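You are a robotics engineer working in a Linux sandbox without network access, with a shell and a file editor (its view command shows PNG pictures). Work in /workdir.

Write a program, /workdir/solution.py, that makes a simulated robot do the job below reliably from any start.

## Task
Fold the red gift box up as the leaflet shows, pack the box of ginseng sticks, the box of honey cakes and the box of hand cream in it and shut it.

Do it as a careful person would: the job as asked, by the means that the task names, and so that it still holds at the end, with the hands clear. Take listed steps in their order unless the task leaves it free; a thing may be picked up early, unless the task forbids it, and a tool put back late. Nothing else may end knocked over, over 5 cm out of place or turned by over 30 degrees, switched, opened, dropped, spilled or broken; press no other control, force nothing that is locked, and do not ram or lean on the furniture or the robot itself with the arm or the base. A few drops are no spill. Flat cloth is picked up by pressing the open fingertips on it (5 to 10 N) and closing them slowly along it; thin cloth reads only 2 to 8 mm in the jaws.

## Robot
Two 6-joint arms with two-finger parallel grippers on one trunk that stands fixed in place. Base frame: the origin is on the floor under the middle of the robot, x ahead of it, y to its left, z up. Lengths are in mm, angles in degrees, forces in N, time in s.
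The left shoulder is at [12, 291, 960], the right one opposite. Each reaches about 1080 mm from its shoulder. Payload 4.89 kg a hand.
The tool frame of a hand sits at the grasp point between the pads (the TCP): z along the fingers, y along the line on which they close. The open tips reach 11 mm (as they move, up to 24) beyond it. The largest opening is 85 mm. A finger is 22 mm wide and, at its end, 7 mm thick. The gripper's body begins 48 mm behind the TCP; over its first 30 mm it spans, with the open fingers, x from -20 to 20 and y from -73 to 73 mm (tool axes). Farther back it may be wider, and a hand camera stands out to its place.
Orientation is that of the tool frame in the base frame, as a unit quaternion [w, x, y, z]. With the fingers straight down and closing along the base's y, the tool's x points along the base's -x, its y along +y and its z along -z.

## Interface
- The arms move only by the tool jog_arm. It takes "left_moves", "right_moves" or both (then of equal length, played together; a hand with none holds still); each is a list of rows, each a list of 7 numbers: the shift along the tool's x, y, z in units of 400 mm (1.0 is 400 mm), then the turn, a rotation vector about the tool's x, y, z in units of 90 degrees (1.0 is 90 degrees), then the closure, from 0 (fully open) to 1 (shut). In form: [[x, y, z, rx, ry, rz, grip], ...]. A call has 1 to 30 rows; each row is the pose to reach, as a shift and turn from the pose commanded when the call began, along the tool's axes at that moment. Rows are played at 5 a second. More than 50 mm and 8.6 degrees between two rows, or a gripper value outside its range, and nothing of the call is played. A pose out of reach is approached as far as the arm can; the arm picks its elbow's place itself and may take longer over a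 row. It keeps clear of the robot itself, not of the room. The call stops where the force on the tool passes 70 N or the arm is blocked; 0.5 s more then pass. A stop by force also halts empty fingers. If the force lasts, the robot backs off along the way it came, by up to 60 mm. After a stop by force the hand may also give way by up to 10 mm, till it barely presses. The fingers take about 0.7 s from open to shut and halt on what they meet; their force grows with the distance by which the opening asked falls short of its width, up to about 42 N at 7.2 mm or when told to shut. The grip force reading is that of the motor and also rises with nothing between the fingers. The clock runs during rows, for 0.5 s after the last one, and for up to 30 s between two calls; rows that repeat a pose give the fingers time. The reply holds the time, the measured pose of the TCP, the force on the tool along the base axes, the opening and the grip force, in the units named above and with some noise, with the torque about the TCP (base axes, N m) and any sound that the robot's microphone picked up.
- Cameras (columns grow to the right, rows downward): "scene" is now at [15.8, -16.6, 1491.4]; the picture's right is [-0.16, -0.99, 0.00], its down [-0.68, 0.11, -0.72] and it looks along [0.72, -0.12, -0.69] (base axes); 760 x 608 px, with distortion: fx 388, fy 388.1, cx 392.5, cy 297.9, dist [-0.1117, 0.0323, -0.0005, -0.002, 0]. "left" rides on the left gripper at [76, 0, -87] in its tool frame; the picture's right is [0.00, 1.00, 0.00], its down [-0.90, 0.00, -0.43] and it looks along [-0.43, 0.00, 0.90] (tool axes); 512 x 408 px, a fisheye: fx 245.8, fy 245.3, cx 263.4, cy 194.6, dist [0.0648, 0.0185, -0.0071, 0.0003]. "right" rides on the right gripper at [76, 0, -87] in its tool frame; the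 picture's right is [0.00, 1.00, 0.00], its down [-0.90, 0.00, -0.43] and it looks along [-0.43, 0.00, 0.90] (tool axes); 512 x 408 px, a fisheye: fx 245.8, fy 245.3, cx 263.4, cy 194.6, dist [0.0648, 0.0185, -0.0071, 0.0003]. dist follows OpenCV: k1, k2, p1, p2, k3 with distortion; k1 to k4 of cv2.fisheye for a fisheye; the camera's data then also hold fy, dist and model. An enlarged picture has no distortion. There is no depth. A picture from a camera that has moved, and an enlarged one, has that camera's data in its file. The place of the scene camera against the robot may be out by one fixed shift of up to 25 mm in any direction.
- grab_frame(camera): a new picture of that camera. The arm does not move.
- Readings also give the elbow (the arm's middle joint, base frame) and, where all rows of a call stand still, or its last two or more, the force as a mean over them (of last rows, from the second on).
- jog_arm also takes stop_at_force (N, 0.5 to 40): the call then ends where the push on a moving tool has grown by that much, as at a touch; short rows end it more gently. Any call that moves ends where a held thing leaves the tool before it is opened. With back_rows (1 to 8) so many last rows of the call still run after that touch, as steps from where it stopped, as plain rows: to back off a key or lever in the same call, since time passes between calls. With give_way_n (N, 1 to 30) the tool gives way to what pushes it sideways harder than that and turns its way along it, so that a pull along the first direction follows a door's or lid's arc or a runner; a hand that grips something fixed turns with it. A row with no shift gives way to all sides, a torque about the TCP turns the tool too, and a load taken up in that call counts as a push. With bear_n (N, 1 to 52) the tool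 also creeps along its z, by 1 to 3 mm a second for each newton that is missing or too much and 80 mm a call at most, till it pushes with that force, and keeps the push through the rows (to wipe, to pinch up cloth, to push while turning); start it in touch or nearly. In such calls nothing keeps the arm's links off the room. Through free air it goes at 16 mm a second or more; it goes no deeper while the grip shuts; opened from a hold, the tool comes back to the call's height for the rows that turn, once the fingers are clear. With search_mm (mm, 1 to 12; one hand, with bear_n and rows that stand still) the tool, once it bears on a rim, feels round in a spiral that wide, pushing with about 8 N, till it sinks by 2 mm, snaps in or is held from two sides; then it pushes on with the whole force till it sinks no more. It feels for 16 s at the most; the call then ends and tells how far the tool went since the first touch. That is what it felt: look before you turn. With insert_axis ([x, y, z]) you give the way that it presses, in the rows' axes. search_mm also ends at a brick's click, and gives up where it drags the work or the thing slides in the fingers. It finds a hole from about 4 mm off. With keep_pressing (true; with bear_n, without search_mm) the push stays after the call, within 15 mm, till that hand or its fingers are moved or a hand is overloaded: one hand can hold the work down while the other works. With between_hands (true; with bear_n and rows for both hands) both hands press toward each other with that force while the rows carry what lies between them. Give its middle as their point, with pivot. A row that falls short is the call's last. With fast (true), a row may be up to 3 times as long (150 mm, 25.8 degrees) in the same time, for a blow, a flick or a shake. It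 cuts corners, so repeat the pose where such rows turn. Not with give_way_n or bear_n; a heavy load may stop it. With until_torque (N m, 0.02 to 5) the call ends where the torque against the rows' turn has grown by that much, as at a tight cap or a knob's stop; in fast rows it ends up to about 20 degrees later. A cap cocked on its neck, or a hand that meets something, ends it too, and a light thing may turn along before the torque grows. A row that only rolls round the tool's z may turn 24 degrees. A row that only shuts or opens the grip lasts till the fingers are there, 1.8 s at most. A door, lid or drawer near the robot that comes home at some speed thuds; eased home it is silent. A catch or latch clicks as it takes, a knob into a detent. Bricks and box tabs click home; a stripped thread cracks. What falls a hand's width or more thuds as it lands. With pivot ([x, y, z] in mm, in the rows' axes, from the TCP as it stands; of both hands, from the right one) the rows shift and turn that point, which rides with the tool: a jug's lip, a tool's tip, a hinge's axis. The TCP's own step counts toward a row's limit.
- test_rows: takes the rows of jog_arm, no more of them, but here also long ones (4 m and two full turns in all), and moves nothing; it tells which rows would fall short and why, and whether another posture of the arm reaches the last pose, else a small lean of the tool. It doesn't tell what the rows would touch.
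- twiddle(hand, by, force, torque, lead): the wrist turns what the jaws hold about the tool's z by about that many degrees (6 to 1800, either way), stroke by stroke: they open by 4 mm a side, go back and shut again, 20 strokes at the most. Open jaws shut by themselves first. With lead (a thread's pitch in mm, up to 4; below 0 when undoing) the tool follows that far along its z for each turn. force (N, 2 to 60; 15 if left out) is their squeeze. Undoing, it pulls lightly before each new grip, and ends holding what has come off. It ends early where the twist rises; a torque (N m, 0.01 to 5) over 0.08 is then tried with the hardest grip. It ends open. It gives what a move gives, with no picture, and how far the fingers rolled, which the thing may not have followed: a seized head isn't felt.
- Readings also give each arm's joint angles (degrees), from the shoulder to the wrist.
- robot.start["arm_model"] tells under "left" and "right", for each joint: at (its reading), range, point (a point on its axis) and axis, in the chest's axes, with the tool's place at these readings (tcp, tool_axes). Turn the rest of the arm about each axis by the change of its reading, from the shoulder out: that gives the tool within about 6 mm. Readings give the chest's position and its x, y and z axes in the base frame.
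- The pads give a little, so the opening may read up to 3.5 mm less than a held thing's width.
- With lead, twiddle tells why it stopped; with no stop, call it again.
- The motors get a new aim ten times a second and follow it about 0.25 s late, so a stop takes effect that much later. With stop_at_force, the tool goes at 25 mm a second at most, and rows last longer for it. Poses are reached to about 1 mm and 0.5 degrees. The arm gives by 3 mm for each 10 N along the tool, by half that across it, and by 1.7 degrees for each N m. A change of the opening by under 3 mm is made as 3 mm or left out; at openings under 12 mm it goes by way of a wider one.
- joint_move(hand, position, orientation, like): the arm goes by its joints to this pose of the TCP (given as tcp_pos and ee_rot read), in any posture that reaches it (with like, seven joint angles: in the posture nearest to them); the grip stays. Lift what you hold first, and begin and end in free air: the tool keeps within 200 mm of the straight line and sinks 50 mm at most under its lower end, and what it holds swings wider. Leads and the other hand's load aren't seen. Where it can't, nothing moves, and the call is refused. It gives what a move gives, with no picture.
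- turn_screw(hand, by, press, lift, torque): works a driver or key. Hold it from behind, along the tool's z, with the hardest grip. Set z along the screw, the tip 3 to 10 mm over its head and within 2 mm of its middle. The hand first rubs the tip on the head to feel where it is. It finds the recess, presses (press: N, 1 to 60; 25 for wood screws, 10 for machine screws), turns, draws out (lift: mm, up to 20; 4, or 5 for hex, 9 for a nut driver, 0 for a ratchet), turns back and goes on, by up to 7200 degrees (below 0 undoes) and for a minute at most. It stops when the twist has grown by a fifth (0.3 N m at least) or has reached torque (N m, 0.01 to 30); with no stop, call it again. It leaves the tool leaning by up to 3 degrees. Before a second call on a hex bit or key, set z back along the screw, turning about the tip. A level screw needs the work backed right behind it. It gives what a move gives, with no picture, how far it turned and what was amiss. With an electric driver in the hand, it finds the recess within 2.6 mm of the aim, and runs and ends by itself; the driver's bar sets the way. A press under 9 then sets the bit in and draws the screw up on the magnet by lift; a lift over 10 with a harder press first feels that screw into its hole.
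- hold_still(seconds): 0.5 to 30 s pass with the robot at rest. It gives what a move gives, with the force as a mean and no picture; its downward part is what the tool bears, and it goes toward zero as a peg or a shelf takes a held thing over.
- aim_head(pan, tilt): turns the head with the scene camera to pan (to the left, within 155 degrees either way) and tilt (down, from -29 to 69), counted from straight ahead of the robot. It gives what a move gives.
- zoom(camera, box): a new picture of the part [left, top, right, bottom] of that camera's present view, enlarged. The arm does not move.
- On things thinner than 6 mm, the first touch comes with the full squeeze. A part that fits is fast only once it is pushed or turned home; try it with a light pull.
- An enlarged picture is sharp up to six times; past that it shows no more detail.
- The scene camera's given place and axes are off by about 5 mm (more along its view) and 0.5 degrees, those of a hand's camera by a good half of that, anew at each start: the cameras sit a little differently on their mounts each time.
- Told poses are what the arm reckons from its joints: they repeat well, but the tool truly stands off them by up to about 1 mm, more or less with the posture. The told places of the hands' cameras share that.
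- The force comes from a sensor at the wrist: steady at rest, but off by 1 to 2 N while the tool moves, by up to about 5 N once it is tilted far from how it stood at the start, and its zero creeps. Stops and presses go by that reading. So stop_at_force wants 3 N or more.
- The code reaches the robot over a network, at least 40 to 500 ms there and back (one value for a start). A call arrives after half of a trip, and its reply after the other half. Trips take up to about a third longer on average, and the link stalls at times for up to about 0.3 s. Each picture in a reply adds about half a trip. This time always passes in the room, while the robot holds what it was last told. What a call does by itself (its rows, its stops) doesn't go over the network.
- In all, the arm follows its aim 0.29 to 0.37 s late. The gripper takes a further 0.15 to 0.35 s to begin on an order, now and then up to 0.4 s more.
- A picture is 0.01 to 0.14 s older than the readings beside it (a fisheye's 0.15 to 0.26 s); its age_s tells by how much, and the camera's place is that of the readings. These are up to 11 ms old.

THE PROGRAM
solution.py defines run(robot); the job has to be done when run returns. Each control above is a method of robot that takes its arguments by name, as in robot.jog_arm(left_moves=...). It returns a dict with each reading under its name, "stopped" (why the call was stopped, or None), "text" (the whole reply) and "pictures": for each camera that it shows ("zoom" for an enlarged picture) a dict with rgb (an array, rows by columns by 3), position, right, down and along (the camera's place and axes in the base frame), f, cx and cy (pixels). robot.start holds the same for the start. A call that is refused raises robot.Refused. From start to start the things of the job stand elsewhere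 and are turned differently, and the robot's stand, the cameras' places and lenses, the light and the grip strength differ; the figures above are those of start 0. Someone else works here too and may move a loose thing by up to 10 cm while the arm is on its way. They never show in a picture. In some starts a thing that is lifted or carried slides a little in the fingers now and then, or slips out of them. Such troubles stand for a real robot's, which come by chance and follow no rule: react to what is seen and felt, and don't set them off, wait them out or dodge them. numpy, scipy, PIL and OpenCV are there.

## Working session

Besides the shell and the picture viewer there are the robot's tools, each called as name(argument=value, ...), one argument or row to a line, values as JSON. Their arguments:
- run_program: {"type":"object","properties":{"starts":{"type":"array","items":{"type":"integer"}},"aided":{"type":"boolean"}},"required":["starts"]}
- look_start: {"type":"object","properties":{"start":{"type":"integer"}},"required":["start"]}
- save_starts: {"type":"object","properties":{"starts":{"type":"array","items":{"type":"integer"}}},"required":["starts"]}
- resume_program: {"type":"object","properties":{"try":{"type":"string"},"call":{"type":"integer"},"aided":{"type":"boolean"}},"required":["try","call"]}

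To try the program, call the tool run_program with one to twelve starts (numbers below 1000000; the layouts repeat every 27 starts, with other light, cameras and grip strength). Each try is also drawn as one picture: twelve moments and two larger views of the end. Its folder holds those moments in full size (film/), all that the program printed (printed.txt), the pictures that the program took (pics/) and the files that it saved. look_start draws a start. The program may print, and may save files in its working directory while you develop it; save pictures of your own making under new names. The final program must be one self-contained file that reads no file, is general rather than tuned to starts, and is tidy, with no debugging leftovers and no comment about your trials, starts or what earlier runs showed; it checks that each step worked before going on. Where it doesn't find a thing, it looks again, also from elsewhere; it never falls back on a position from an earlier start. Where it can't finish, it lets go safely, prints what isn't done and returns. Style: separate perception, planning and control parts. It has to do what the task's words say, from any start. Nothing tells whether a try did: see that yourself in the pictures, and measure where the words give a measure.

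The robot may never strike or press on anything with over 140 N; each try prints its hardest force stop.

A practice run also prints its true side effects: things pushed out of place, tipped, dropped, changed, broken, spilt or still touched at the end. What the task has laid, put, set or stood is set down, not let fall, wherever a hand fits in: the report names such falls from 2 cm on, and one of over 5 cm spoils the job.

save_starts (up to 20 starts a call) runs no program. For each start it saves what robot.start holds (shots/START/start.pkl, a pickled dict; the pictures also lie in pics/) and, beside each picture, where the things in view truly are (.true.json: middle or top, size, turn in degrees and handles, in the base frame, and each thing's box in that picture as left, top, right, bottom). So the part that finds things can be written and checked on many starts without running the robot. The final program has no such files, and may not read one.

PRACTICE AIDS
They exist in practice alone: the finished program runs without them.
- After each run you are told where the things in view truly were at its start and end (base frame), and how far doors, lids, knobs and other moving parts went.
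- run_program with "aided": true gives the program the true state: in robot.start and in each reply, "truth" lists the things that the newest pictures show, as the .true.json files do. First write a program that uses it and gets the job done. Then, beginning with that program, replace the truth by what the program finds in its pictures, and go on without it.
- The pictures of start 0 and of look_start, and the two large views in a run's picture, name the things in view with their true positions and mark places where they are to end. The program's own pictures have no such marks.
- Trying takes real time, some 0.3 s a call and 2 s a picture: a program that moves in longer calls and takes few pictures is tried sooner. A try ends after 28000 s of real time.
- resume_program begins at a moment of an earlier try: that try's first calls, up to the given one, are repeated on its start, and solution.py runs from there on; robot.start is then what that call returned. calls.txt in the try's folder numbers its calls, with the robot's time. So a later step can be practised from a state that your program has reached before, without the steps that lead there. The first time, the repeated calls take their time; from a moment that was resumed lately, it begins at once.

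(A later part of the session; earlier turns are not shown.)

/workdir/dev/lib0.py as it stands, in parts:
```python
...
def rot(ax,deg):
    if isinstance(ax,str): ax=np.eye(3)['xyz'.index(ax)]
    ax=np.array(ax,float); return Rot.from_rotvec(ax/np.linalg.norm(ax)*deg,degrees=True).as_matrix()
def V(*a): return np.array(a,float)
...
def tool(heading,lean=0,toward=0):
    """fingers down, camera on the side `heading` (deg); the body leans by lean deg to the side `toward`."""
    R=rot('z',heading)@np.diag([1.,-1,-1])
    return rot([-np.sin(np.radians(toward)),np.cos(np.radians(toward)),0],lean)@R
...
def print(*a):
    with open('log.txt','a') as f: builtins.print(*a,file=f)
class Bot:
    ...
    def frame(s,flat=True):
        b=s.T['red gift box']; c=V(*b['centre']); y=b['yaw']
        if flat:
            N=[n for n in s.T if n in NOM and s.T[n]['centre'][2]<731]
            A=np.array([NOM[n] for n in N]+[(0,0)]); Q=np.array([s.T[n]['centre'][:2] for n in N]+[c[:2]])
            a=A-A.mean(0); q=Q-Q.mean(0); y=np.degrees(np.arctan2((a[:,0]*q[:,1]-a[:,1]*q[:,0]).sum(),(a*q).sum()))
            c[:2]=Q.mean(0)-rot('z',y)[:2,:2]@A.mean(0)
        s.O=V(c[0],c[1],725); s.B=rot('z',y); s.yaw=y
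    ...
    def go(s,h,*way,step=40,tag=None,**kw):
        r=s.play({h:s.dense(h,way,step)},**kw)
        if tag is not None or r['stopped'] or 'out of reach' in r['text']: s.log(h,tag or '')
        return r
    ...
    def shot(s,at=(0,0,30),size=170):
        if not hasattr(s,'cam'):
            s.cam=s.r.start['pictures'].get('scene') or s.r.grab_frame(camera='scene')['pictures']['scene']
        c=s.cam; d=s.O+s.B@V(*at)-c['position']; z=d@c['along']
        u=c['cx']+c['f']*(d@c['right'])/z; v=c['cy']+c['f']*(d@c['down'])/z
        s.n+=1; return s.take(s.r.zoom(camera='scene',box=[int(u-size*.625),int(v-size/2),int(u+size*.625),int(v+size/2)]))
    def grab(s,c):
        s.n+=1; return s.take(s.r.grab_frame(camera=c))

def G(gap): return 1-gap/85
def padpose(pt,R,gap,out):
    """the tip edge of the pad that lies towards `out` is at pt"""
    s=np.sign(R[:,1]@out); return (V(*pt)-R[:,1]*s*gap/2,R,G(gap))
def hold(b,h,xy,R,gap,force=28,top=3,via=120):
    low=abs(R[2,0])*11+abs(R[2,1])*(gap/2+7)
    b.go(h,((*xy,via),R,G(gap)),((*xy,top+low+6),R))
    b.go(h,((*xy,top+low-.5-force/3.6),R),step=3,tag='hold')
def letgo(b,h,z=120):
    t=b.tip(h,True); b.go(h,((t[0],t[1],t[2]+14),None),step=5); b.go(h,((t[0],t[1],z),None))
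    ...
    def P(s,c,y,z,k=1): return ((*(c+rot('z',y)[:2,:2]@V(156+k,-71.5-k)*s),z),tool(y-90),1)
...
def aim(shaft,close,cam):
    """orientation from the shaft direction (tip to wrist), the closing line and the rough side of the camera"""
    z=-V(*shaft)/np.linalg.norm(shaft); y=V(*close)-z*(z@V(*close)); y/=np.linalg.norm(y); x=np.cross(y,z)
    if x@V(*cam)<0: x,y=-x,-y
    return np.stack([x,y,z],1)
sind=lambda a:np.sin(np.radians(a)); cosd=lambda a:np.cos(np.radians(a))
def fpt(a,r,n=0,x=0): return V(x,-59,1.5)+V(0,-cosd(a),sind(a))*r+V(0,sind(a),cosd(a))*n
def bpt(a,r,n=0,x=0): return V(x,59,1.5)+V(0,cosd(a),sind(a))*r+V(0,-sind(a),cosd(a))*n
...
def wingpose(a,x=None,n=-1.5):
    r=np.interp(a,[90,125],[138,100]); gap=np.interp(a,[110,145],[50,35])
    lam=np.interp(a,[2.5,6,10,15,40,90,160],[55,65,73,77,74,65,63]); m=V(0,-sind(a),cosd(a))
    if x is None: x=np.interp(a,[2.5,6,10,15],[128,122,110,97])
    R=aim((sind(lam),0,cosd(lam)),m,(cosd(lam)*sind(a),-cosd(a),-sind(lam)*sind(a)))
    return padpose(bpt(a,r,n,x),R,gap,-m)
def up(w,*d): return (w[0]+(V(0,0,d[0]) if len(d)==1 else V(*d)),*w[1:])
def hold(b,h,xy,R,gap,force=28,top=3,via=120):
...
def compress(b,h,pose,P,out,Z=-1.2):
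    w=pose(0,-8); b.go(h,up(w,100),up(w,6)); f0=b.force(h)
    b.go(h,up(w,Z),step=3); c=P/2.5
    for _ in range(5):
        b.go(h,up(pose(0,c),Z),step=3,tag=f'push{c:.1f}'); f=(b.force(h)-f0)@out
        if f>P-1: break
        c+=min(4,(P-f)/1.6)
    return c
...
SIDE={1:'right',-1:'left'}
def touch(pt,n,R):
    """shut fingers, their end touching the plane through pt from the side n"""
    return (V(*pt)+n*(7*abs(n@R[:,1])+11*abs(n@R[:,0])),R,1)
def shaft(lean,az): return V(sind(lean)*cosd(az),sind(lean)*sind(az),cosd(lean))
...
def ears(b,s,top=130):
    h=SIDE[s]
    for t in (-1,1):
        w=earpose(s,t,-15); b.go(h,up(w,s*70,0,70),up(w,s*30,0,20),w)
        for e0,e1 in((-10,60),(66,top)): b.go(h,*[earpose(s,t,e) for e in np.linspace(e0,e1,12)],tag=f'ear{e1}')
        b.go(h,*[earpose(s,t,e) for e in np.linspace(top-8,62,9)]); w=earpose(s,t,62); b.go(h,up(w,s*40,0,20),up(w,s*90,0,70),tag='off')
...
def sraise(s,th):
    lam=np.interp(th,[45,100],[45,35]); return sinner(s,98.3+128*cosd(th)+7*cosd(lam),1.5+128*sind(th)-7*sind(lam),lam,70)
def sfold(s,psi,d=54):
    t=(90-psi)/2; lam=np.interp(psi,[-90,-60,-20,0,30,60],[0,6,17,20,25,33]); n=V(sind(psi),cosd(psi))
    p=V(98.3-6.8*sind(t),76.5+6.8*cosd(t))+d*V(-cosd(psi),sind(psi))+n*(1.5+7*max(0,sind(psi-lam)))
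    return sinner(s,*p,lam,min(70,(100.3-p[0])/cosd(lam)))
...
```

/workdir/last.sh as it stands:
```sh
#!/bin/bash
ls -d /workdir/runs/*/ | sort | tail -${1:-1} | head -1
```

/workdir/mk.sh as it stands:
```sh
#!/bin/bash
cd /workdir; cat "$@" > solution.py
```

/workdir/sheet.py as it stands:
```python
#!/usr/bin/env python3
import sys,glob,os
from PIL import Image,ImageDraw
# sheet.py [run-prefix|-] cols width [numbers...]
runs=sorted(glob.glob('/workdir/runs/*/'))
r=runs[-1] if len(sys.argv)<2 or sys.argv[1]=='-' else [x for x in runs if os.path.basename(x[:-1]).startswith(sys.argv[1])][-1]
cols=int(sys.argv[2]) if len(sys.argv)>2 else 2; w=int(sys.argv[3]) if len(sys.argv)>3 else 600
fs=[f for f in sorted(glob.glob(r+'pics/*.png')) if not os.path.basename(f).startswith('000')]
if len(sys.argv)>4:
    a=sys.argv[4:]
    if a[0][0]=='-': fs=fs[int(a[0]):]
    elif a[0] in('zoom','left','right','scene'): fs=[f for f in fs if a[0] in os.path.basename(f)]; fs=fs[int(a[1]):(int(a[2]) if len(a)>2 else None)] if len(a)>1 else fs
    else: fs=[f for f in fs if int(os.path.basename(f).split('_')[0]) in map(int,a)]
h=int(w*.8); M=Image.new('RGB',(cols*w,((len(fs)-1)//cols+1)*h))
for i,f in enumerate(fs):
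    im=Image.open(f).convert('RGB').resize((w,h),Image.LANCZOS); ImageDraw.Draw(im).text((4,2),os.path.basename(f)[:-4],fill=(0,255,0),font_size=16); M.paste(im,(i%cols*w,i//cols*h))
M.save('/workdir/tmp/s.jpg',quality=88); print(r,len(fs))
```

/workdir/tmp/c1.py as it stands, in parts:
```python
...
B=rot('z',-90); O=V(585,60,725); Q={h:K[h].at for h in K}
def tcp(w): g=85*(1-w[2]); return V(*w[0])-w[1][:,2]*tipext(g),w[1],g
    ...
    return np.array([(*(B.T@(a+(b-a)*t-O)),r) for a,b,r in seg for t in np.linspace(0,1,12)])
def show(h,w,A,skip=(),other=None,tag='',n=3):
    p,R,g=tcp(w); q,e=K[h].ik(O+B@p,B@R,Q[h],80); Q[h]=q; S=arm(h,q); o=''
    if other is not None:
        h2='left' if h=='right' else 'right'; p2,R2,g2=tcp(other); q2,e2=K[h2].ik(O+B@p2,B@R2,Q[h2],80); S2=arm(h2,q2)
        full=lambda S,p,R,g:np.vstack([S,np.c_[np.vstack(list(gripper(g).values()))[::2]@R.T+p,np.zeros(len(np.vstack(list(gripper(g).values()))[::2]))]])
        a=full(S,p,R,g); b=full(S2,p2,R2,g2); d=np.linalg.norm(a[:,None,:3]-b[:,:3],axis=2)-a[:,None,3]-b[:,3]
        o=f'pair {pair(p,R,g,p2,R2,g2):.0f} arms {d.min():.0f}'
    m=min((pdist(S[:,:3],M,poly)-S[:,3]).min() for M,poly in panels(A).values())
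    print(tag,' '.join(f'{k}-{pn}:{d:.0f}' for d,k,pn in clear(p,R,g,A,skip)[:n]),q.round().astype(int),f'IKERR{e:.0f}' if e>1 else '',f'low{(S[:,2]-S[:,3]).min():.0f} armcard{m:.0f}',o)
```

resume_program(
  try="024_start0",
  call=117,
  aided=true,
)

```text
start 0: the program ran to its end; ended at 293 s after 21 calls; force stops 0; side effects: gift box is still touched; gift box left side is still touched; gift box left inner is still touched; picture: runs/025_start0/film.png
truly, at the start (base frame, mm): red gift box middle [716.0, -73.0, 726.0], turned -13.0 degrees; box of ginseng sticks middle [931.0, -406.0, 737.0], turned -40.0 degrees; red gift box inside top [717.0, -69.0, 728.0], turned -13.0 degrees; box of honey cakes middle [991.0, -335.0, 737.0], turned -40.0 degrees; box of hand cream middle [1050.0, -265.0, 737.0], turned -40.0 degrees; red gift box front wall middle [695.0, -167.0, 726.0], turned to 0.0 degrees (shut 90.0, open 0.0); red gift box left back ear middle [620.0, 47.0, 726.0], turned to 0.0 degrees (shut 90.0, open 0.0); red gift box left lid wing middle [647.0, 139.0, 726.0], turned to 0.0 degrees (shut 90.0, open 0.0); red gift box left front ear middle [577.0, -138.0, 726.0], turned to -0.0 degrees (shut 90.0, open 0.0); red gift box left wall top middle [544.0, -33.0, 726.0], turned to 0.0 degrees (shut 90.0, open 0.0); red gift box left inner wall middle [505.0, -24.0, 726.0], turned to 0.0 degrees (shut 90.0, open 0.0); red gift box left outer wall middle [584.0, -43.0, 726.0], turned to -0.0 degrees (shut 90.0, open 0.0); red gift box right front ear middle [813.0, -193.0, 726.0], turned to -0.0 degrees (shut 90.0, open 0.0); red gift box back wall middle [738.0, 21.0, 726.0], turned to -0.0 degrees (shut 90.0,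 open 0.0); red gift box lid middle [760.0, 113.0, 726.0], turned to -0.0 degrees (shut 90.0, open 0.0); red gift box tuck flap middle [780.0, 202.0, 726.0], turned to -0.0 degrees (shut 90.0, open 0.0)
truly, at the end (base frame, mm): red gift box middle [578.0, 65.0, 726.0], turned -88.0 degrees; red gift box inside top [582.0, 65.0, 728.0], turned -88.0 degrees; box of honey cakes middle [991.0, -335.0, 737.0], turned -40.0 degrees; box of hand cream middle [1050.0, -265.0, 737.0], turned -40.0 degrees; red gift box left inner wall middle [576.0, 138.0, 778.0], turned to 112.2 degrees (shut 90.0, open 0.0); red gift box left wall top middle [576.0, 162.0, 805.0], turned to 30.5 degrees (shut 90.0, open 0.0); red gift box left outer wall middle [575.0, 163.0, 764.0], turned to 89.4 degrees (shut 90.0, open 0.0); red gift box left front ear middle [524.0, 158.0, 771.0], turned to 89.2 degrees (shut 90.0, open 0.0); red gift box left back ear middle [630.0, 162.0, 771.0], turned to 89.3 degrees (shut 90.0, open 0.0); red gift box right front ear middle [528.0, -43.0, 770.0], turned to 64.7 degrees (shut 90.0, open 0.0); red gift box right back ear middle [638.0, -40.0, 770.0], turned to 63.9 degrees (shut 90.0, open 0.0); red gift box right outer wall middle [583.0, -71.0, 727.0], turned to 0.2 degrees (shut 90.0, open 0.0); red gift box front wall middle [503.0, 62.0, 760.0], turned to 63.4 degrees (shut 90.0, open 0.0); red gift box back wall middle [656.0, 67.0, 759.0], turned to 60.0 degrees (shut 90.0, open 0.0); red gift box right wall top middle [584.0, -112.0, 727.0], turned to -0.1 degrees (shut 90.0, open 0.0); red gift box left lid wing middle [697.0, 183.0, 843.0], turned to 0.0 degrees (shut 90.0, open 0.0)
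truly, parts that move: red gift box front wall turns from 90 (shut) to 0 (open) degrees: 0 at the start, 0 to 142.9 on the way, 63.4 at the end; red gift box left back ear turns from 90 (shut) to 0 (open) degrees: 0 at the start, -8 to 123.6 on the way, 89.3 at the end; red gift box left lid wing turns from 90 (shut) to 0 (open) degrees: 0 at the start, 0 to 0 on the way, 0 at the end; red gift box left front ear turns from 90 (shut) to 0 (open) degrees: -0 at the start, -16.4 to 125.5 on the way, 89.2 at the end; red gift box left wall top turns from 90 (shut) to 0 (open) degrees: 0 at the start, -0.7 to 30.5 on the way, 30.5 at the end; red gift box left inner wall turns from 90 (shut) to 0 (open) degrees: 0 at the start, 0 to 112.6 on the way, 112.2 at the end; red gift box left outer wall turns from 90 (shut) to 0 (open) degrees: -0 at the start, -0.8 to 89.4 on the way, 89.4 at the end; red gift box right front ear turns from 90 (shut) to 0 (open) degrees: -0 at the start, -16.4 to 127.2 on the way, 64.7 at the end
```

```bash
cd /workdir; cat $(./last.sh)/log.txt; ./sheet.py - 3 520 zoom
```

```text
#4 push3.2 l tip[-233.9    1.1    2.6] F[-5.1  0.6  5.2] gap36.8 | B=70 F=73 lbe=63 lfe=64 L=4 rbe=64 rfe=65 box[0. 0. 1.] y0 t0 
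#5 push5.1 l tip[-233.5    1.1    2.5] F[-8.3  0.7  4.9] gap37.2 | B=70 F=73 lbe=63 lfe=64 L=4 rbe=64 rfe=65 box[0. 0. 1.] y0 t0 
#6 lift l tip[-230.6    1.1   33.2] F[-5.7  0.1  1.3] gap36.8 | B=70 F=73 lbe=63 lfe=64 li=9 lt=9 L=4 rbe=64 rfe=65 box[0. 0. 1.] y0 t0 
#7 ramp l tip[-225.2    1.8   44.4] F[-16.9  -0.9   6.3] gap37.6 | B=69 F=73 lbe=62 lfe=64 li=13 lt=10 L=4 rbe=64 rfe=65 box[6.  0.8 1. ] y0 t0 
#8 up45 l tip[-177.6    0.8  105.5] F[-1.2 -1.1  0.1] gap36.4 | B=69 F=73 lbe=62 lfe=64 li=36 lo=22 lt=12 rbe=64 rfe=65 box[6.  0.8 1. ] y0 t0 
#9 up100 l tip[-58.8   1.2 137.5] F[-1.2 -0.4  2.1] gap36.0 | B=60 F=65 lbe=80 lfe=81 li=41 lo=72 lt=15 rbe=64 rfe=65 box[6.  0.8 1. ] y0 t0 
#12 free l tip[-223.5    0.9  149.3] F[ 0.3 -0.2  0.2] gap36.0 | B=60 F=65 lbe=63 lfe=64 li=20 lt=4 L=4 rbe=64 rfe=65 rw=6 box[6.  0.8 1. ] y0 t0 
#13 behind l tip[-222.8    1.6   57. ] F[-0.  -0.4  0.9] gap70.0 | B=60 F=65 lbe=63 lfe=64 li=20 lo=34 lt=4 L=4 rbe=64 rfe=65 box[6.  0.8 1. ] y0 t0 
#14 up l tip[-116.5    0.9  104. ] F[-1.2 -0.6  0.9] gap70.0 | B=58 F=63 lbe=83 lfe=84 li=30 lo=79 lt=9 rbe=64 rfe=65 box[6.  0.8 1. ] y0 t0 
#15 flat l tip[-70.1   1.   72. ] F[-0.2  0.6  2.2] gap64.0 | B=58 F=63 lbe=89 lfe=89 li=75 lo=89 lt=16 rbe=64 rfe=65 box[6.  0.8 1. ] y0 t0 
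#17 down-30 l tip[-71.8   1.2  47.5] F[-0.1  0.2  2.8] gap57.2 | B=58 F=63 lbe=89 lfe=89 li=108 lo=88 lt=15 rbe=64 rfe=65 box[6.  0.8 1. ] y0 t0 
#18 down-60 l tip[-74.9   1.6  40. ] F[17.9 -1.7 24.1] gap43.2 | B=59 F=63 lbe=89 lfe=89 li=113 lo=89 lt=23 rbe=64 rfe=65 box[4.  0.9 1. ] y0 t0 
#19 down-90 l tip[-82.9   2.6  36.3] F[29.3 -4.4 31.7] gap38.8 | B=60 F=63 lbe=89 lfe=89 li=112 lo=89 lt=30 rbe=64 rfe=65 box[-3.   1.1  1. ] y0 t0 
20
/workdir/runs/025_start0/ 4
```

View /workdir/tmp/s.jpg

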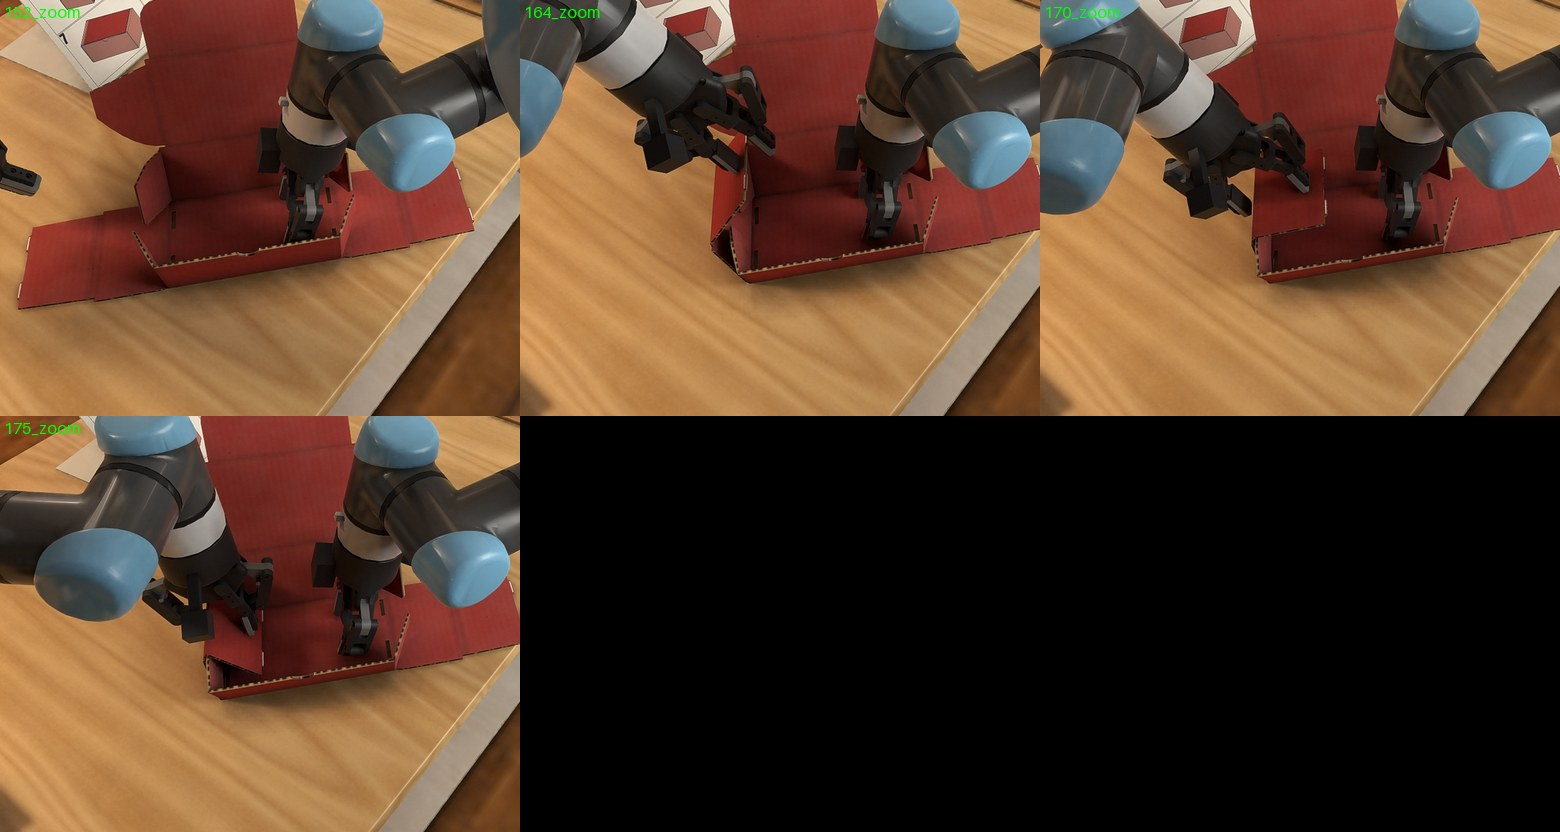

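```bash
cd /workdir
cat >> dev/lib0.py <<'EOF'
def bpress(a,r=60):
    sh=shaft(np.interp(a,[65,100,140,170],[65,48,25,12]),np.interp(a,[65,140],[65,70])); n=V(0,sind(a),-cosd(a))
    return touch(bpt(a,r,-1.5,40),n,aim(sh,(0,1,-.3),(1,0,0)))
def fpushpose(a,r=62):
    m=V(0,sind(a),cosd(a)); sh=shaft(np.interp(a,[35,90,150,170],[54,42,30,26]),np.interp(a,[35,90,150],[-52,-50,-50]))
    R=aim(sh,V(0,sind(min(a,75)),cosd(min(a,75))),(1,0,0))
    return padpose(fpt(a,r,-1.5-11*abs(R[:,0]@m)*(a>30)-7*max(0,-cosd(a)),62),R,30,-V(0,1,1))
def earpose(s,t,e,A=88,rho=42,r=14):
    wp=bpt if t>0 else fpt; P=lambda rho,n:wp(A,r,rho*sind(e)+n*cosd(e),s*(95+rho*cosd(e)-n*sind(e)))
    az=np.interp(e,[0,90,165],[25,0,-22]); R=aim((s*sind(52)*cosd(az),t*sind(52)*sind(az),cosd(52)),(0,0,1),(0,-1,0))
    return touch(P(rho,-1.5),P(rho,-2.5)-P(rho,-1.5),R)
def sidehold(s): return ((-76*s,-4),tool(-90,7,-90),60)
def sideR(s,lam): return rot('x',6)@tool(-90,lam,0 if s>0 else 180)
WALLHOLD=((-195,0),tool(180,15,180),85)
EOF
cat > tmp/c4.py <<'EOF'
import sys; sys.path.insert(0,'tmp')
from c1 import *
def HP(xy,R,gap): return ((*xy,3+abs(R[2,0])*11+abs(R[2,1])*(gap/2+7)),R,G(gap))
H=HP(*WALLHOLD)
for a in(62,70,90,110,130,150,160,170): show('right',bpress(a),{'B':max(a,70),'F':16,'rbe':-max(0,a-135)*1.3},[],H,f'B{a}',4)
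for a in(8,20,40,60,90,120,150,160,170): show('right',fpushpose(a),{'B':90,'L':3,'F':max(a+4,12) if a<30 else a,'rfe':-max(0,a-135)*1.3},[],H,f'F{a}',4)
for s in(1,-1):
  h=SIDE[s]; n='l' if s<0 else 'r'; H=HP(*sidehold(s)) if s<0 else HP(*WALLHOLD)
  for t in(-1,1):
    k=n+('fe' if t<0 else 'be')
    for e in(-35,-15,30,90,130,168): show(h,earpose(s,t,e),{'B':88,'F':88,'L':3,n+'fe':88,n+'be':-15,k:max(e,-15)},[],H,f'{k}{e}',4)
A={'B':90,'F':90,'L':3,**{k:88 for k in('lbe','lfe','rbe','rfe')}}
show('right',HP(*sidehold(-1)),A,[('pad','base'),('pad','ro'),('pad','table')],None,'hold',5)
show('left',HP(*sidehold(1)),{**A,'lo':90,'lt':90,'li':90},[('pad','base'),('pad','table')],None,'hold',5)
for s in(-1,1):
  n='l' if s<0 else 'r'
  for p in(60,0,-30,-90): show(SIDE[s],sfold(s,p),{**A,n+'o':90,n+'t':(90-p)/2,n+'i':(90-p)/2},[n+'o',n+'i',n+'t',n+'fe',n+'be'],HP(*sidehold(s)),f'fold{p}',3)
EOF
python3 tmp/c4.py
```

```text
B62 pad-B:10 fol-B:12 fol-L:12 pad-L:12 [  11  112    2  -66   52 -105] IKERR637 low-141 armcard-20 pair 220 arms 222
B70 pad-B:0 fol-B:2 fol-L:2 pad-L:4 [  10  112    2  -66   49 -102] IKERR649 low-141 armcard-13 pair 219 arms 221
B90 pad-B:0 fol-B:4 fol-L:5 pad-L:6 [  9 112   2 -66  48 -91] IKERR708 low-141 armcard-12 pair 216 arms 218
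B110 pad-B:0 fol-B:5 fol-L:7 pad-L:8 [ 10 112   2 -66  51 -79] IKERR774 low-141 armcard-18 pair 215 arms 217
B130 pad-B:0 fol-B:6 fol-L:7 pad-L:8 [ 12 112   2 -66  57 -68] IKERR836 low-142 armcard-27 pair 216 arms 216
B150 pad-B:0 fol-B:7 fol-L:8 pad-L:8 [ 15 112   2 -66  63 -61] IKERR884 low-144 armcard-40 pair 207 arms 208
B160 pad-B:0 fol-B:7 pad-L:8 fol-L:8 [ 17 112   2 -66  70 -59] IKERR900 low-144 armcard-42 pair 202 arms 202
B170 pad-B:0 fol-B:7 pad-L:8 fol-L:9 [ 19 112   2 -66  76 -58] IKERR915 low-145 armcard-39 pair 196 arms 196
F8 pad-F:0 pad-table:2 fol-table:4 fol-F:8 [ 29  60 140 -66  83 -90] IKERR279 low20 armcard224 pair 236 arms 239
F20 pad-F:0 link-F:11 pad-rfe:11 fol-F:12 [ 29  57 142 -66  83 -83] IKERR287 low31 armcard228 pair 238 arms 241
F40 pad-F:0 fol-F:10 pad-rfe:12 link-F:13 [ 28  54 143 -66  82 -73] IKERR310 low50 armcard242 pair 242 arms 242
F60 pad-F:0 fol-F:11 pad-rfe:14 link-F:18 [ 26  48 146 -66  80 -65] IKERR360 low76 armcard271 pair 243 arms 243
F90 pad-F:0 fol-F:13 pad-rfe:18 link-F:26 [ 24  42 148 -66  80 -61] IKERR432 low102 armcard305 pair 239 arms 240
F120 pad-F:4 fol-F:16 pad-rfe:22 fol-rfe:29 [ 24  40 149 -66  81 -64] IKERR489 low114 armcard311 pair 238 arms 240
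F150 pad-F:6 fol-F:15 pad-rfe:23 link-rw:25 [ 24  39 149 -66  82 -65] IKERR537 low116 armcard310 pair 239 arms 241
F160 pad-F:6 fol-F:14 link-rw:16 link-L:18 [ 24  39 148 -66  82 -66] IKERR550 low114 armcard309 pair 239 arms 240
F170 pad-F:6 link-rw:9 link-L:10 fol-F:13 [ 24  40 148 -66  83 -66] IKERR562 low113 armcard308 pair 239 arms 239
rfe-35 pad-table:9 fol-table:11 pad-rfe:13 link-rfe:14 [  6  58 149 -66  47  44] IKERR344 low48 armcard240 pair 303 arms 307
rfe-15 pad-rfe:0 fol-rfe:4 pad-table:9 link-rfe:10 [  4  58 149 -66  46  42] IKERR353 low50 armcard240 pair 311 arms 316
rfe30 pad-rfe:0 fol-rfe:5 pad-ro:7 fol-ro:9 [  1  55 148 -66  41  27] IKERR431 low58 armcard268 pair 315 arms 319
rfe90 pad-rfe:0 fol-rfe:4 pad-ro:8 fol-ro:10 [  4  50 147 -66  38   6] IKERR559 low72 armcard261 pair 282 arms 285
rfe130 pad-rfe:0 fol-rfe:5 pad-base:8 fol-base:10 [  7  45 150 -66  38  -8] IKERR639 low94 armcard285 pair 256 arms 260
rfe168 pad-rfe:0 fol-rfe:6 pad-base:8 pad-F:8 [  9  40 155 -66  40 -20] IKERR704 low121 armcard324 pair 234 arms 237
rbe-35 pad-table:9 fol-table:11 pad-rbe:13 link-rbe:14 [  3  35 153 -66  43 -34] IKERR818 low132 armcard301 pair 303 arms 307
rbe-15 pad-rbe:0 fol-rbe:4 pad-table:9 link-rbe:10 [  2  34 156 -66  44 -35] IKERR819 low140 armcard317 pair 311 arms 316
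rbe30 pad-rbe:0 fol-rbe:5 pad-ro:7 fol-ro:9 [  1  38 155 -66  41 -25] IKERR744 low125 armcard306 pair 315 arms 319
rbe90 pad-rbe:0 fol-rbe:4 pad-ro:8 fol-ro:10 [  4  51 144 -66  38   6] IKERR578 low63 armcard237 pair 282 arms 285
rbe130 pad-rbe:0 link-rfe:3 fol-rbe:5 pad-base:8 [  7  56 137 -66  42  29] IKERR490 low30 armcard195 pair 256 arms 260
rbe168 pad-rbe:0 fol-rbe:6 link-rfe:7 pad-base:8 [ 11  58 131 -66  49  46] IKERR445 low10 armcard167 pair 234 arms 237
lfe-35 pad-table:9 fol-table:11 pad-lfe:13 link-lfe:14 [-15  44 147 204  39  16]  low80 armcard98 pair 153 arms 155
lfe-15 pad-lfe:0 fol-lfe:4 pad-table:9 link-lfe:10 [-16  43 146 200  39  14]  low80 armcard100 pair 157 arms 160
lfe30 pad-lfe:0 fol-lfe:5 pad-lo:7 fol-lo:9 [-16  38 137 177  38   1]  low81 armcard84 pair 152 arms 155
lfe90 pad-lfe:0 fol-lfe:4 pad-lo:8 fol-lo:10 [-10  38 122 148  39 -15]  low82 armcard73 pair 115 arms 118
lfe130 pad-lfe:0 fol-lfe:5 pad-base:8 fol-base:10 [ -6  39 114 132  41 -27]  low82 armcard36 pair 90 arms 92
lfe168 pad-lfe:0 fol-lfe:6 pad-base:8 pad-F:8 [ -3  39 110 121  44 -37]  low81 armcard14 pair 71 arms 72
lbe-35 pad-table:9 fol-table:11 pad-lbe:13 link-lbe:14 [ -7  51  83  99  48 -45]  low80 armcard89 pair 163 arms 166
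lbe-15 pad-lbe:0 fol-lbe:4 pad-table:9 link-lbe:10 [ -8  50  85 100  49 -47]  low80 armcard89 pair 166 arms 169
lbe30 pad-lbe:0 fol-lbe:5 pad-lo:7 fol-lo:9 [-10  44  99 112  45 -40]  low81 armcard78 pair 158 arms 161
lbe90 pad-lbe:0 fol-lbe:4 pad-lo:8 fol-lo:10 [ -9  40 116 145  39 -14]  low82 armcard54 pair 116 arms 118
lbe130 pad-lbe:0 link-lfe:3 fol-lbe:5 pad-base:8 [ -6  43 122 172  38   9]  low82 armcard47 pair 91 arms 93
lbe168 pad-lbe:0 fol-lbe:6 link-lfe:7 pad-base:8 [ -3  47 122 191  42  29]  low81 armcard37 pair 77 arms 78
hold link-rfe:0 link-rbe:6 fol-base:7 fol-ro:7 pad-rbe:8 [ 27  30 158 -66  93  27] IKERR694 low155 armcard381 
hold link-lfe:0 link-lo:0 link-lt:0 link-li:3 body-lt:6 [ 16  35 113 155  92  16]  low130 armcard35 
fold60 link-lw:36 link-L:37 link-T:40 [ -1  20 119 145  57  -1]  low226 armcard79 pair 81 arms 84
fold0 body-lw:24 body-L:27 body-T:32 [  8  27 117 152  71   8]  low187 armcard38 pair 40 arms 40
fold-30 body-lw:26 body-L:28 body-T:33 [ 10  29 116 153  77  10]  low169 armcard33 pair 36 arms 36
fold-90 pad-base:18 pad-table:21 fol-base:26 [ 14  31 113 151  91  14]  low154 armcard28 pair 40 arms 40
fold60 link-rw:36 link-L:37 link-T:40 [ 12  22 160 -66  59  14] IKERR650 low177 armcard389 pair 81 arms 84
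fold0 body-rw:24 body-L:27 body-T:32 [ 20  25 159 -66  73  20] IKERR665 low167 armcard390 pair 40 arms 40
fold-30 body-rw:26 body-L:28 body-T:33 [ 22  26 159 -66  79  22] IKERR674 low164 armcard394 pair 36 arms 36
fold-90 pad-base:18 pad-table:21 fol-base:26 [ 25  24 162 -66  93  25] IKERR713 low172 armcard422 pair 40 arms 40
```

```bash
cd /workdir; cat >> dev/lib0.py <<'EOF'
def fpushpose(a,r=62):
    m=V(0,sind(a),cosd(a)); sh=shaft(np.interp(a,[35,90,150,170],[54,42,30,28]),np.interp(a,[35,90,150],[-52,-50,-52]))
    R=aim(sh,V(0,sind(min(a,75)),cosd(min(a,75))),(1,0,0))
    return padpose(fpt(a,r,-1.5-11*abs(R[:,0]@m)*(a>30),62),R,30,-V(0,1,1))
def earpose(s,t,e,A=88,rho=36,r=14):
    wp=bpt if t>0 else fpt; P=lambda rho,n:wp(A,r,rho*sind(e)+n*cosd(e),s*(95+rho*cosd(e)-n*sind(e)))
    az=np.interp(e,[0,90,130,165],[25,4,-8,-21]); R=aim((s*sind(52)*cosd(az),t*sind(52)*sind(az),cosd(52)),(0,0,1),(0,-1,0))
    return touch(P(rho,-1.5),P(rho,-2.5)-P(rho,-1.5),R)
def sidehold(s): return ((-92*s,-2),rot('x',6)@tool(-90,1.5,0 if s>0 else 180),54)
EOF
python3 - <<'EOF'
import re
s=open('/workdir/tmp/c1.py').read()
s=s.replace("p,R,g=tcp(w); q,e=K[h].ik(O+B@p,B@R,Q[h],80); Q[h]=q;","p,R,g=tcp(w); q,e=track(h,O+B@p,B@R); Q[h]=q if e<1 else K[h].at;")
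s=s.replace("def show(","""def track(h,p,R):
    q=Q[h]; p0,R0,_,_=K[h].fk(q); rv=Rot.from_matrix(R0.T@R).as_rotvec(); n=int(max(np.linalg.norm(p-p0)/60,np.linalg.norm(rv)/.2))+1
    for k in range(1,n+1): q,e=K[h].ik(p0+(p-p0)*k/n,R0@Rot.from_rotvec(rv*k/n).as_matrix(),q,40)
    return q,e
def show(""")
open('/workdir/tmp/c1.py','w').write(s)
s=open('/workdir/tmp/c4.py').read()
s=s.replace("for a in(62,70,90,110,130,150,160,170): show('right',bpress(a)","for a in(170,150,130,110,90,70,62): show('right',bpress(a)")
s=s.replace("for e in(-35,-15,30,90,130,168)","for e in(-35,90,130,168)")
open('/workdir/tmp/c4.py','w').write(s)
EOF
python3 tmp/c4.py | grep -v '^l[fb]e'
```

```text
B170 pad-B:0 fol-B:7 pad-L:8 fol-L:9 [ 25  45  84 121  82 -65]  low143 armcard116 pair 196 arms 196
B150 pad-B:0 fol-B:7 fol-L:8 pad-L:8 [ 23  47  77 108  76 -68]  low156 armcard131 pair 207 arms 208
B130 pad-B:0 fol-B:6 fol-L:7 pad-L:8 [ 20  51  66  93  70 -74]  low159 armcard122 pair 216 arms 216
B110 pad-B:0 fol-B:5 fol-L:7 pad-L:8 [ 18  59  51  76  65 -81]  low147 armcard110 pair 215 arms 217
B90 pad-B:0 fol-B:4 fol-L:5 pad-L:6 [ 15  70  32  57  60 -91]  low125 armcard91 pair 216 arms 218
B70 pad-B:0 fol-B:2 fol-L:2 pad-L:4 [  13  112    2  -66   55 -101] IKERR653 low-142 armcard-29 pair 219 arms 221
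B62 pad-B:10 fol-B:12 fol-L:12 pad-L:12 [  12  112    2  -66   54 -104] IKERR639 low-142 armcard-25 pair 220 arms 222
F8 pad-F:0 pad-table:2 fol-table:4 fol-F:8 [ 29  54 133 241  83 -89]  low38 armcard101 pair 236 arms 239
F20 pad-F:0 link-F:11 pad-rfe:11 fol-F:12 [ 29  52 134 239  83 -83]  low51 armcard101 pair 238 arms 241
F40 pad-F:0 fol-F:10 pad-rfe:12 link-F:13 [ 28  47 134 234  82 -73]  low74 armcard102 pair 242 arms 242
F60 pad-F:0 fol-F:11 pad-rfe:14 link-F:18 [ 26  41 133 222  80 -65]  low109 armcard103 pair 243 arms 243
F90 pad-F:0 fol-F:13 pad-rfe:18 link-F:26 [ 24  36 128 205  80 -61]  low148 armcard108 pair 239 arms 240
F120 pad-F:0 fol-F:12 pad-rfe:21 fol-rfe:28 [ 24  35 122 192  81 -64]  low163 armcard112 pair 238 arms 240
F150 pad-F:0 fol-F:9 pad-rfe:21 link-rw:23 [ 24  37 115 182  83 -65]  low151 armcard74 pair 239 arms 240
F160 pad-F:0 fol-F:7 link-rw:17 pad-base:18 [ 24  39 114 181  83 -66]  low143 armcard66 pair 239 arms 240
F170 pad-F:0 fol-F:6 pad-base:8 pad-table:11 [ 24  40 113 180  83 -66]  low134 armcard60 pair 238 arms 238
rfe-35 link-rfe:9 pad-table:9 fol-table:11 pad-rfe:11 [  6  49 137 220  48  45]  low70 armcard93 pair 297 arms 302
rfe90 pad-rfe:0 fol-rfe:4 pad-ro:8 fol-ro:10 [  4  44 121 175  39  13]  low82 armcard79 pair 281 arms 285
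rfe130 pad-rfe:0 fol-rfe:5 pad-base:8 fol-base:10 [  6  43 113 154  38  -3]  low82 armcard50 pair 261 arms 264
rfe168 pad-rfe:0 fol-rfe:6 pad-F:7 pad-base:8 [  9  43 106 134  40 -19]  low81 armcard21 pair 240 arms 243
rbe-35 link-rbe:9 pad-table:9 fol-table:11 pad-rbe:11 [  3  53  81 108  43 -33]  low80 armcard83 pair 297 arms 302
rbe90 pad-rbe:0 fol-rbe:4 pad-ro:8 fol-ro:10 [  4  45 109 154  38  -1]  low82 armcard49 pair 281 arms 285
rbe130 pad-rbe:0 fol-rbe:5 pad-base:8 fol-base:10 [  6  48 113 178  40  22]  low82 armcard42 pair 261 arms 264
rbe168 pad-rbe:0 fol-rbe:6 pad-B:7 pad-base:8 [ 10  51 113 198  47  44]  low72 armcard37 pair 240 arms 243
hold fol-base:7 fol-ro:9 fol-table:10 link-rfe:12 body-rfe:14 [ 26  40 101 146  94  26]  low132 armcard30 
hold fol-base:7 link-lo:8 body-lt:8 link-lt:8 body-li:10 [ 15  34 113 153  93  15]  low132 armcard30 
fold60 link-lw:36 link-L:37 link-T:40 [ -1  20 119 145  57  -1]  low226 armcard79 pair 94 arms 98
fold0 body-lw:24 body-L:27 body-T:32 [  8  27 117 152  71   8]  low187 armcard38 pair 52 arms 53
fold-30 body-lw:26 body-L:28 body-T:33 [ 10  29 116 153  77  10]  low169 armcard33 pair 49 arms 49
fold-90 pad-base:18 pad-table:21 fol-base:26 [ 14  31 113 151  91  14]  low154 armcard28 pair 53 arms 53
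fold60 link-rw:36 link-L:37 link-T:40 [ 12  26 112 152  59  14]  low226 armcard79 pair 94 arms 98
fold0 body-rw:24 body-L:27 body-T:32 [ 20  33 107 152  73  20]  low187 armcard38 pair 52 arms 53
fold-30 body-rw:26 body-L:28 body-T:33 [ 22  35 106 151  79  22]  low169 armcard33 pair 49 arms 49
fold-90 pad-base:18 pad-table:21 fol-base:26 [ 25  37 102 144  93  25]  low154 armcard28 pair 53 arms 53
```

```bash
cd /workdir; cat >> dev/lib0.py <<'EOF'
def bpress(a):
    I=lambda *v:np.interp(a,[40,90,105,120,136,172],v)
    n=V(0,sind(a),-cosd(a)); rr=V(0,cosd(a),sind(a)); g=I(0,4,14,28,46,72); eta=I(38,28,30,33,36,20)
    sh=cosd(g)*(V(cosd(eta),0,0)+sind(eta)*rr)+sind(g)*n
    R=aim(sh,sind(eta)*V(1,0,0)-cosd(eta)*rr if a<=105 else np.cross(sh,n*I(1,1,1,.7,.3,0)+V(0,1,0)*I(0,0,0,.3,.7,1)),(0,-1,.3))
    return touch(bpt(a,I(125,125,118,98,62,62),-1.5,I(122,118,84,70,62,50)),n,R)
def backwall(b,top=174):
    w=wingpose(2.5,185); b.go('right',((200,-60,150),None),up(w,100))
    letgo(b,'left',80); hold(b,'left',(-20,-112),tool(-90),60,12,via=80)
    b.go('right',w,wingpose(2.5,132),step=15,tag='under')
    letgo(b,'left',60); hold(b,'left',(5,0),tool(-90,20,-135),85,25,via=60); b.grab('scene')
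    for a0,a1 in((5,20),(24,44),(48,88)): b.go('right',*[wingpose(k) for k in range(a0,a1+1,3 if a0==5 else 4)],tag=f'a{a1}')
    b.go('right',*[wingpose(k) for k in range(82,33,-6)],tag='a34'); b.go('right',up(wingpose(34),90,0,20),tag='off')
    letgo(b,'left'); hold(b,'left',*WALLHOLD,28); b.grab('scene'); b.frame(False)
    w=bpress(30); b.go('right',up(w,70,0,25),w,tag='behind')
    for a0,a1 in((35,100),(103,136),(139,160),(162,top)): b.go('right',*[bpress(k) for k in np.linspace(a0,a1,12)],tag=f'a{a1}')
    b.shot((0,0,50),200)
    for a0,a1 in((top-4,136),(132,100),(96,76)): b.go('right',*[bpress(k) for k in np.linspace(a0,a1,9)],tag=f'a{a1}')
    b.go('right',up(bpress(76),90,0,30),tag='off')
def frontwall(b,top=174):
    b.grab('scene'); b.frame(False)
    w=fpushpose(8); w0=up(w,18,-24,0); b.go('right',((230,-20,160),tool(-60,30,-20)),up(w0,60,0,120),up(w0,20),w0,w,step=30,tag='under')
    for a0,a1 in((12,52),(56,96),(100,150),(152,top)): b.go('right',*[fpushpose(k) for k in np.linspace(a0,a1,12)],tag=f'f{a1}')
    b.shot((0,0,50),200)
    b.go('right',*[fpushpose(k) for k in range(top-5,72,-5)]); w=fpushpose(72)
    b.go('right',up(w,10,-25,60),up(w,150,0,90),tag='off')
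def ears(b,s,top=172):
    h=SIDE[s]
    for t in (-1,1):
        w=earpose(s,t,-35); b.go(h,up(w,s*70,0,70),up(w,s*30,0,20),w)
        for e0,e1 in((-30,60),(66,130),(134,top)): b.go(h,*[earpose(s,t,e) for e in np.linspace(e0,e1,12)],tag=f'ear{e1}')
        b.go(h,*[earpose(s,t,e) for e in np.linspace(top-8,72,12)]); w=earpose(s,t,72); b.go(h,up(w,s*40,0,20),up(w,s*90,0,70),tag='off')
EOF
cat > tmp/c5.py <<'EOF'
import sys; sys.path.insert(0,'tmp')
from c1 import *
def HP(xy,R,gap): return ((*xy,3+abs(R[2,0])*11+abs(R[2,1])*(gap/2+7)),R,G(gap))
H=HP(*WALLHOLD)
show('right',wingpose(34),{'B':45})
for a in(30,45,60,76,90,98,105,112,120,128,136,150,160,172): show('right',bpress(a),{'B':max(a,45),'F':16,'rbe':-max(0,a-135)*1.3},[],H,f'B{a}',5)
EOF
python3 tmp/c5.py
```

```text
 link-rw:10 pad-L:17 pad-rw:17 [  0  55  88 143  15 -35]  low100 armcard67 
B30 link-rw:29 pad-rw:31 fol-rw:35 pad-table:41 link-table:44 [ 1 77 29 47 37  1]  low65 armcard100 pair 328 arms 330
B45 fol-rw:0 pad-rw:0 link-rw:5 pad-L:30 fol-L:34 [ 1 62 54 71 36  0]  low112 armcard88 pair 323 arms 325
B60 fol-rw:0 pad-rw:0 link-rw:4 pad-L:30 fol-L:34 [ 0 51 73 92 34 -2]  low143 armcard88 pair 318 arms 321
B76 fol-rw:0 pad-rw:0 link-rw:3 pad-L:29 fol-L:34 [  0  43  90 113  31  -5]  low162 armcard88 pair 313 arms 317
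B90 pad-rw:0 fol-rw:0 link-rw:2 pad-L:28 fol-L:33 [ -1  38 102 131  28  -9]  low166 armcard88 pair 306 arms 309
B98 link-rw:0 pad-rw:0 fol-rw:4 pad-L:11 fol-L:16 [  2  38 103 132  30 -13]  low168 armcard73 pair 286 arms 289
B105 pad-L:0 pad-rw:0 link-rw:1 fol-L:6 fol-rw:6 [  4  37 104 135  32 -16]  low169 armcard62 pair 267 arms 271
B112 pad-L:0 pad-rw:2 link-rw:6 fol-rw:6 fol-L:7 [  5  37 103 133  36 -18]  low166 armcard60 pair 257 arms 261
B120 pad-L:0 pad-rw:5 fol-L:6 fol-rw:7 link-rw:11 [  8  37 102 133  41 -17]  low164 armcard64 pair 248 arms 251
B128 pad-L:0 pad-B:6 fol-L:7 fol-B:8 fol-rw:9 [ 10  39  99 132  47 -11]  low156 armcard76 pair 245 arms 248
B136 pad-B:0 pad-L:5 fol-B:6 fol-L:12 pad-rw:15 [ 12  40  96 131  54  -2]  low150 armcard93 pair 241 arms 245
B150 pad-B:0 pad-L:4 fol-B:6 fol-L:10 fol-rw:19 [ 15  40  98 134  59   6]  low147 armcard102 pair 234 arms 234
B160 pad-B:0 pad-L:4 fol-B:6 fol-L:9 fol-rw:21 [ 18  40  99 139  65  14]  low145 armcard96 pair 219 arms 219
B172 pad-B:0 pad-L:2 fol-B:6 fol-L:8 pad-base:10 [ 21  40 100 145  74  22]  low140 armcard92 pair 200 arms 200
```

```bash
cd /workdir; cat >> dev/lib0.py <<'EOF'
def sliftpose(s,a,c): return padpose((s*(177+(77-c)*cosd(a)+1.2*sind(a)),0,1.5+(77-c)*sind(a)-1.2*cosd(a)),sideR(s,7+a*.9) if a>20 else rot('x',.3*a)@tool(-90,7+a*.9,0 if s>0 else 180),36,V(s,0,0))
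def sramp(s,th):
    r=np.interp(th,[20,45],[121,126]); return padpose((s*(98.3+r*cosd(th)),0,1.5+r*sind(th)),sideR(s,np.interp(th,[45,100],[45,25])),36,V(s,0,0))
def sidewall(b,s):
    h=SIDE[s]; c=compress(b,h,lambda a,c:sliftpose(s,a,c),8,V(s,0,0))
    b.go(h,*[sliftpose(s,a,c) for a in range(3,46,3)],tag='lift')
    b.go(h,sramp(s,20),step=5,tag='ramp')
    for a0,a1 in((25,45),(50,100)): b.go(h,*[sramp(s,a) for a in range(a0,a1+1,5)],tag=f'up{a1}')
    b.go(h,*[sramp(s,a) for a in range(92,35,-8)]); w=sramp(s,36); w=up(w,s*45,0,45); b.go(h,w,tag='free')
    w2=sraise(s,38); b.go(h,up(w2,s*50,0,20),w2,tag='behind')
    b.go(h,*[sraise(s,a) for a in range(42,98,5)],tag='up')
    b.go(h,*[sfold(s,a) for a in range(60,-1,-6)],tag='flat'); b.shot((s*60,0,60),200)
    for a0,a1 in((-3,-30),(-33,-51),(-54,-72),(-75,-90)): b.go(h,*[sfold(s,a) for a in range(a0,a1-1,-3)],tag=f'down{a1}')
    b.shot((s*60,0,60),200)
def shold(b,s):
    hold(b,SIDE[-s],*sidehold(s),30,via=130); b.grab('scene'); b.frame(False)
EOF
cat > dev/e7.py <<'EOF'
def run(robot):
    b=Bot(robot); b.grab('scene'); b.frame(); backwall(b); frontwall(b); b.grab('scene'); b.frame(False); ears(b,1)
    letgo(b,'left',130); b.go('left',((-220,-30,150),tool(-90))); shold(b,-1); ears(b,-1); b.shot((0,0,50),200); print('calls',b.n)
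    sidewall(b,-1); print(b.n)
EOF
./mk.sh dev/lib0.py dev/e7.py
```

```text
(no output)
```

resume_program(
  try="020_start0",
  call=25,
  aided=true,
)

```text
start 0: the program ran to its end; ended at 303 s after 106 calls; force stops 0; side effects: gift box is still touched; gift box left side is still touched; gift box left inner is still touched; picture: runs/026_start0/film.png
truly, at the start (base frame, mm): red gift box middle [716.0, -73.0, 726.0], turned -13.0 degrees; box of ginseng sticks middle [931.0, -406.0, 737.0], turned -40.0 degrees; red gift box inside top [717.0, -69.0, 728.0], turned -13.0 degrees; box of honey cakes middle [991.0, -335.0, 737.0], turned -40.0 degrees; box of hand cream middle [1050.0, -265.0, 737.0], turned -40.0 degrees; red gift box front wall middle [695.0, -167.0, 726.0], turned to 0.0 degrees (shut 90.0, open 0.0); red gift box left back ear middle [620.0, 47.0, 726.0], turned to 0.0 degrees (shut 90.0, open 0.0); red gift box left lid wing middle [647.0, 139.0, 726.0], turned to 0.0 degrees (shut 90.0, open 0.0); red gift box left front ear middle [577.0, -138.0, 726.0], turned to -0.0 degrees (shut 90.0, open 0.0); red gift box left wall top middle [544.0, -33.0, 726.0], turned to 0.0 degrees (shut 90.0, open 0.0); red gift box left inner wall middle [505.0, -24.0, 726.0], turned to 0.0 degrees (shut 90.0, open 0.0); red gift box left outer wall middle [584.0, -43.0, 726.0], turned to -0.0 degrees (shut 90.0, open 0.0); red gift box right front ear middle [813.0, -193.0, 726.0], turned to -0.0 degrees (shut 90.0, open 0.0); red gift box back wall middle [738.0, 21.0, 726.0], turned to -0.0 degrees (shut 90.0, open 0.0); red gift box lid middle [760.0, 113.0, 726.0], turned to -0.0 degrees (shut 90.0, open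 0.0); red gift box tuck flap middle [780.0, 202.0, 726.0], turned to -0.0 degrees (shut 90.0, open 0.0)
truly, at the end (base frame, mm): red gift box middle [626.0, 62.0, 727.0], turned -76.0 degrees; box of ginseng sticks middle [931.0, -406.0, 737.0], turned -40.0 degrees; red gift box inside top [630.0, 63.0, 729.0], turned -76.0 degrees; box of honey cakes middle [991.0, -335.0, 737.0], turned -40.0 degrees; box of hand cream middle [1050.0, -265.0, 737.0], turned -40.0 degrees; red gift box left inner wall middle [604.0, 146.0, 765.0], turned to 19.3 degrees (shut 90.0, open 0.0); red gift box left outer wall middle [600.0, 162.0, 765.0], turned to 82.6 degrees (shut 90.0, open 0.0); red gift box left wall top middle [600.0, 164.0, 800.0], turned to 140.9 degrees (shut 90.0, open 0.0); red gift box right outer wall middle [660.0, -69.0, 727.0], turned to 0.6 degrees (shut 90.0, open 0.0); red gift box right back ear middle [732.0, -31.0, 760.0], turned to -34.6 degrees (shut 90.0, open 0.0); red gift box left back ear middle [677.0, 193.0, 761.0], turned to -43.0 degrees (shut 90.0, open 0.0); red gift box right wall top middle [670.0, -109.0, 727.0], turned to 0.1 degrees (shut 90.0, open 0.0); red gift box left front ear middle [506.0, 157.0, 741.0], turned to -1.4 degrees (shut 90.0, open 0.0); red gift box right front ear middle [567.0, -78.0, 740.0], turned to -0.7 degrees (shut 90.0, open 0.0); red gift box back wall middle [689.0, 78.0, 764.0], turned to 81.4 degrees (shut 90.0, open 0.0); red gift box left lid wing middle [674.0, 193.0, 858.0], turned to 0.0 degrees (shut 90.0, open 0.0)
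truly, parts that move: red gift box front wall turns from 90 (shut) to 0 (open) degrees: 0 at the start, 0 to 66.9 on the way, 22.5 at the end; red gift box left back ear turns from 90 (shut) to 0 (open) degrees: 0 at the start, -73.3 to 0.1 on the way, -43 at the end; red gift box left lid wing turns from 90 (shut) to 0 (open) degrees: 0 at the start, 0 to 0 on the way, 0 at the end; red gift box left front ear turns from 90 (shut) to 0 (open) degrees: -0 at the start, -3.6 to 1.4 on the way, -1.4 at the end; red gift box left wall top turns from 90 (shut) to 0 (open) degrees: 0 at the start, -0.7 to 142.1 on the way, 140.9 at the end; red gift box left inner wall turns from 90 (shut) to 0 (open) degrees: 0 at the start, 0 to 23 on the way, 19.3 at the end; red gift box left outer wall turns from 90 (shut) to 0 (open) degrees: -0 at the start, -0.3 to 87 on the way, 82.6 at the end; red gift box right front ear turns from 90 (shut) to 0 (open) degrees: -0 at the start, -1.6 to 0.8 on the way, -0.7 at the end
```

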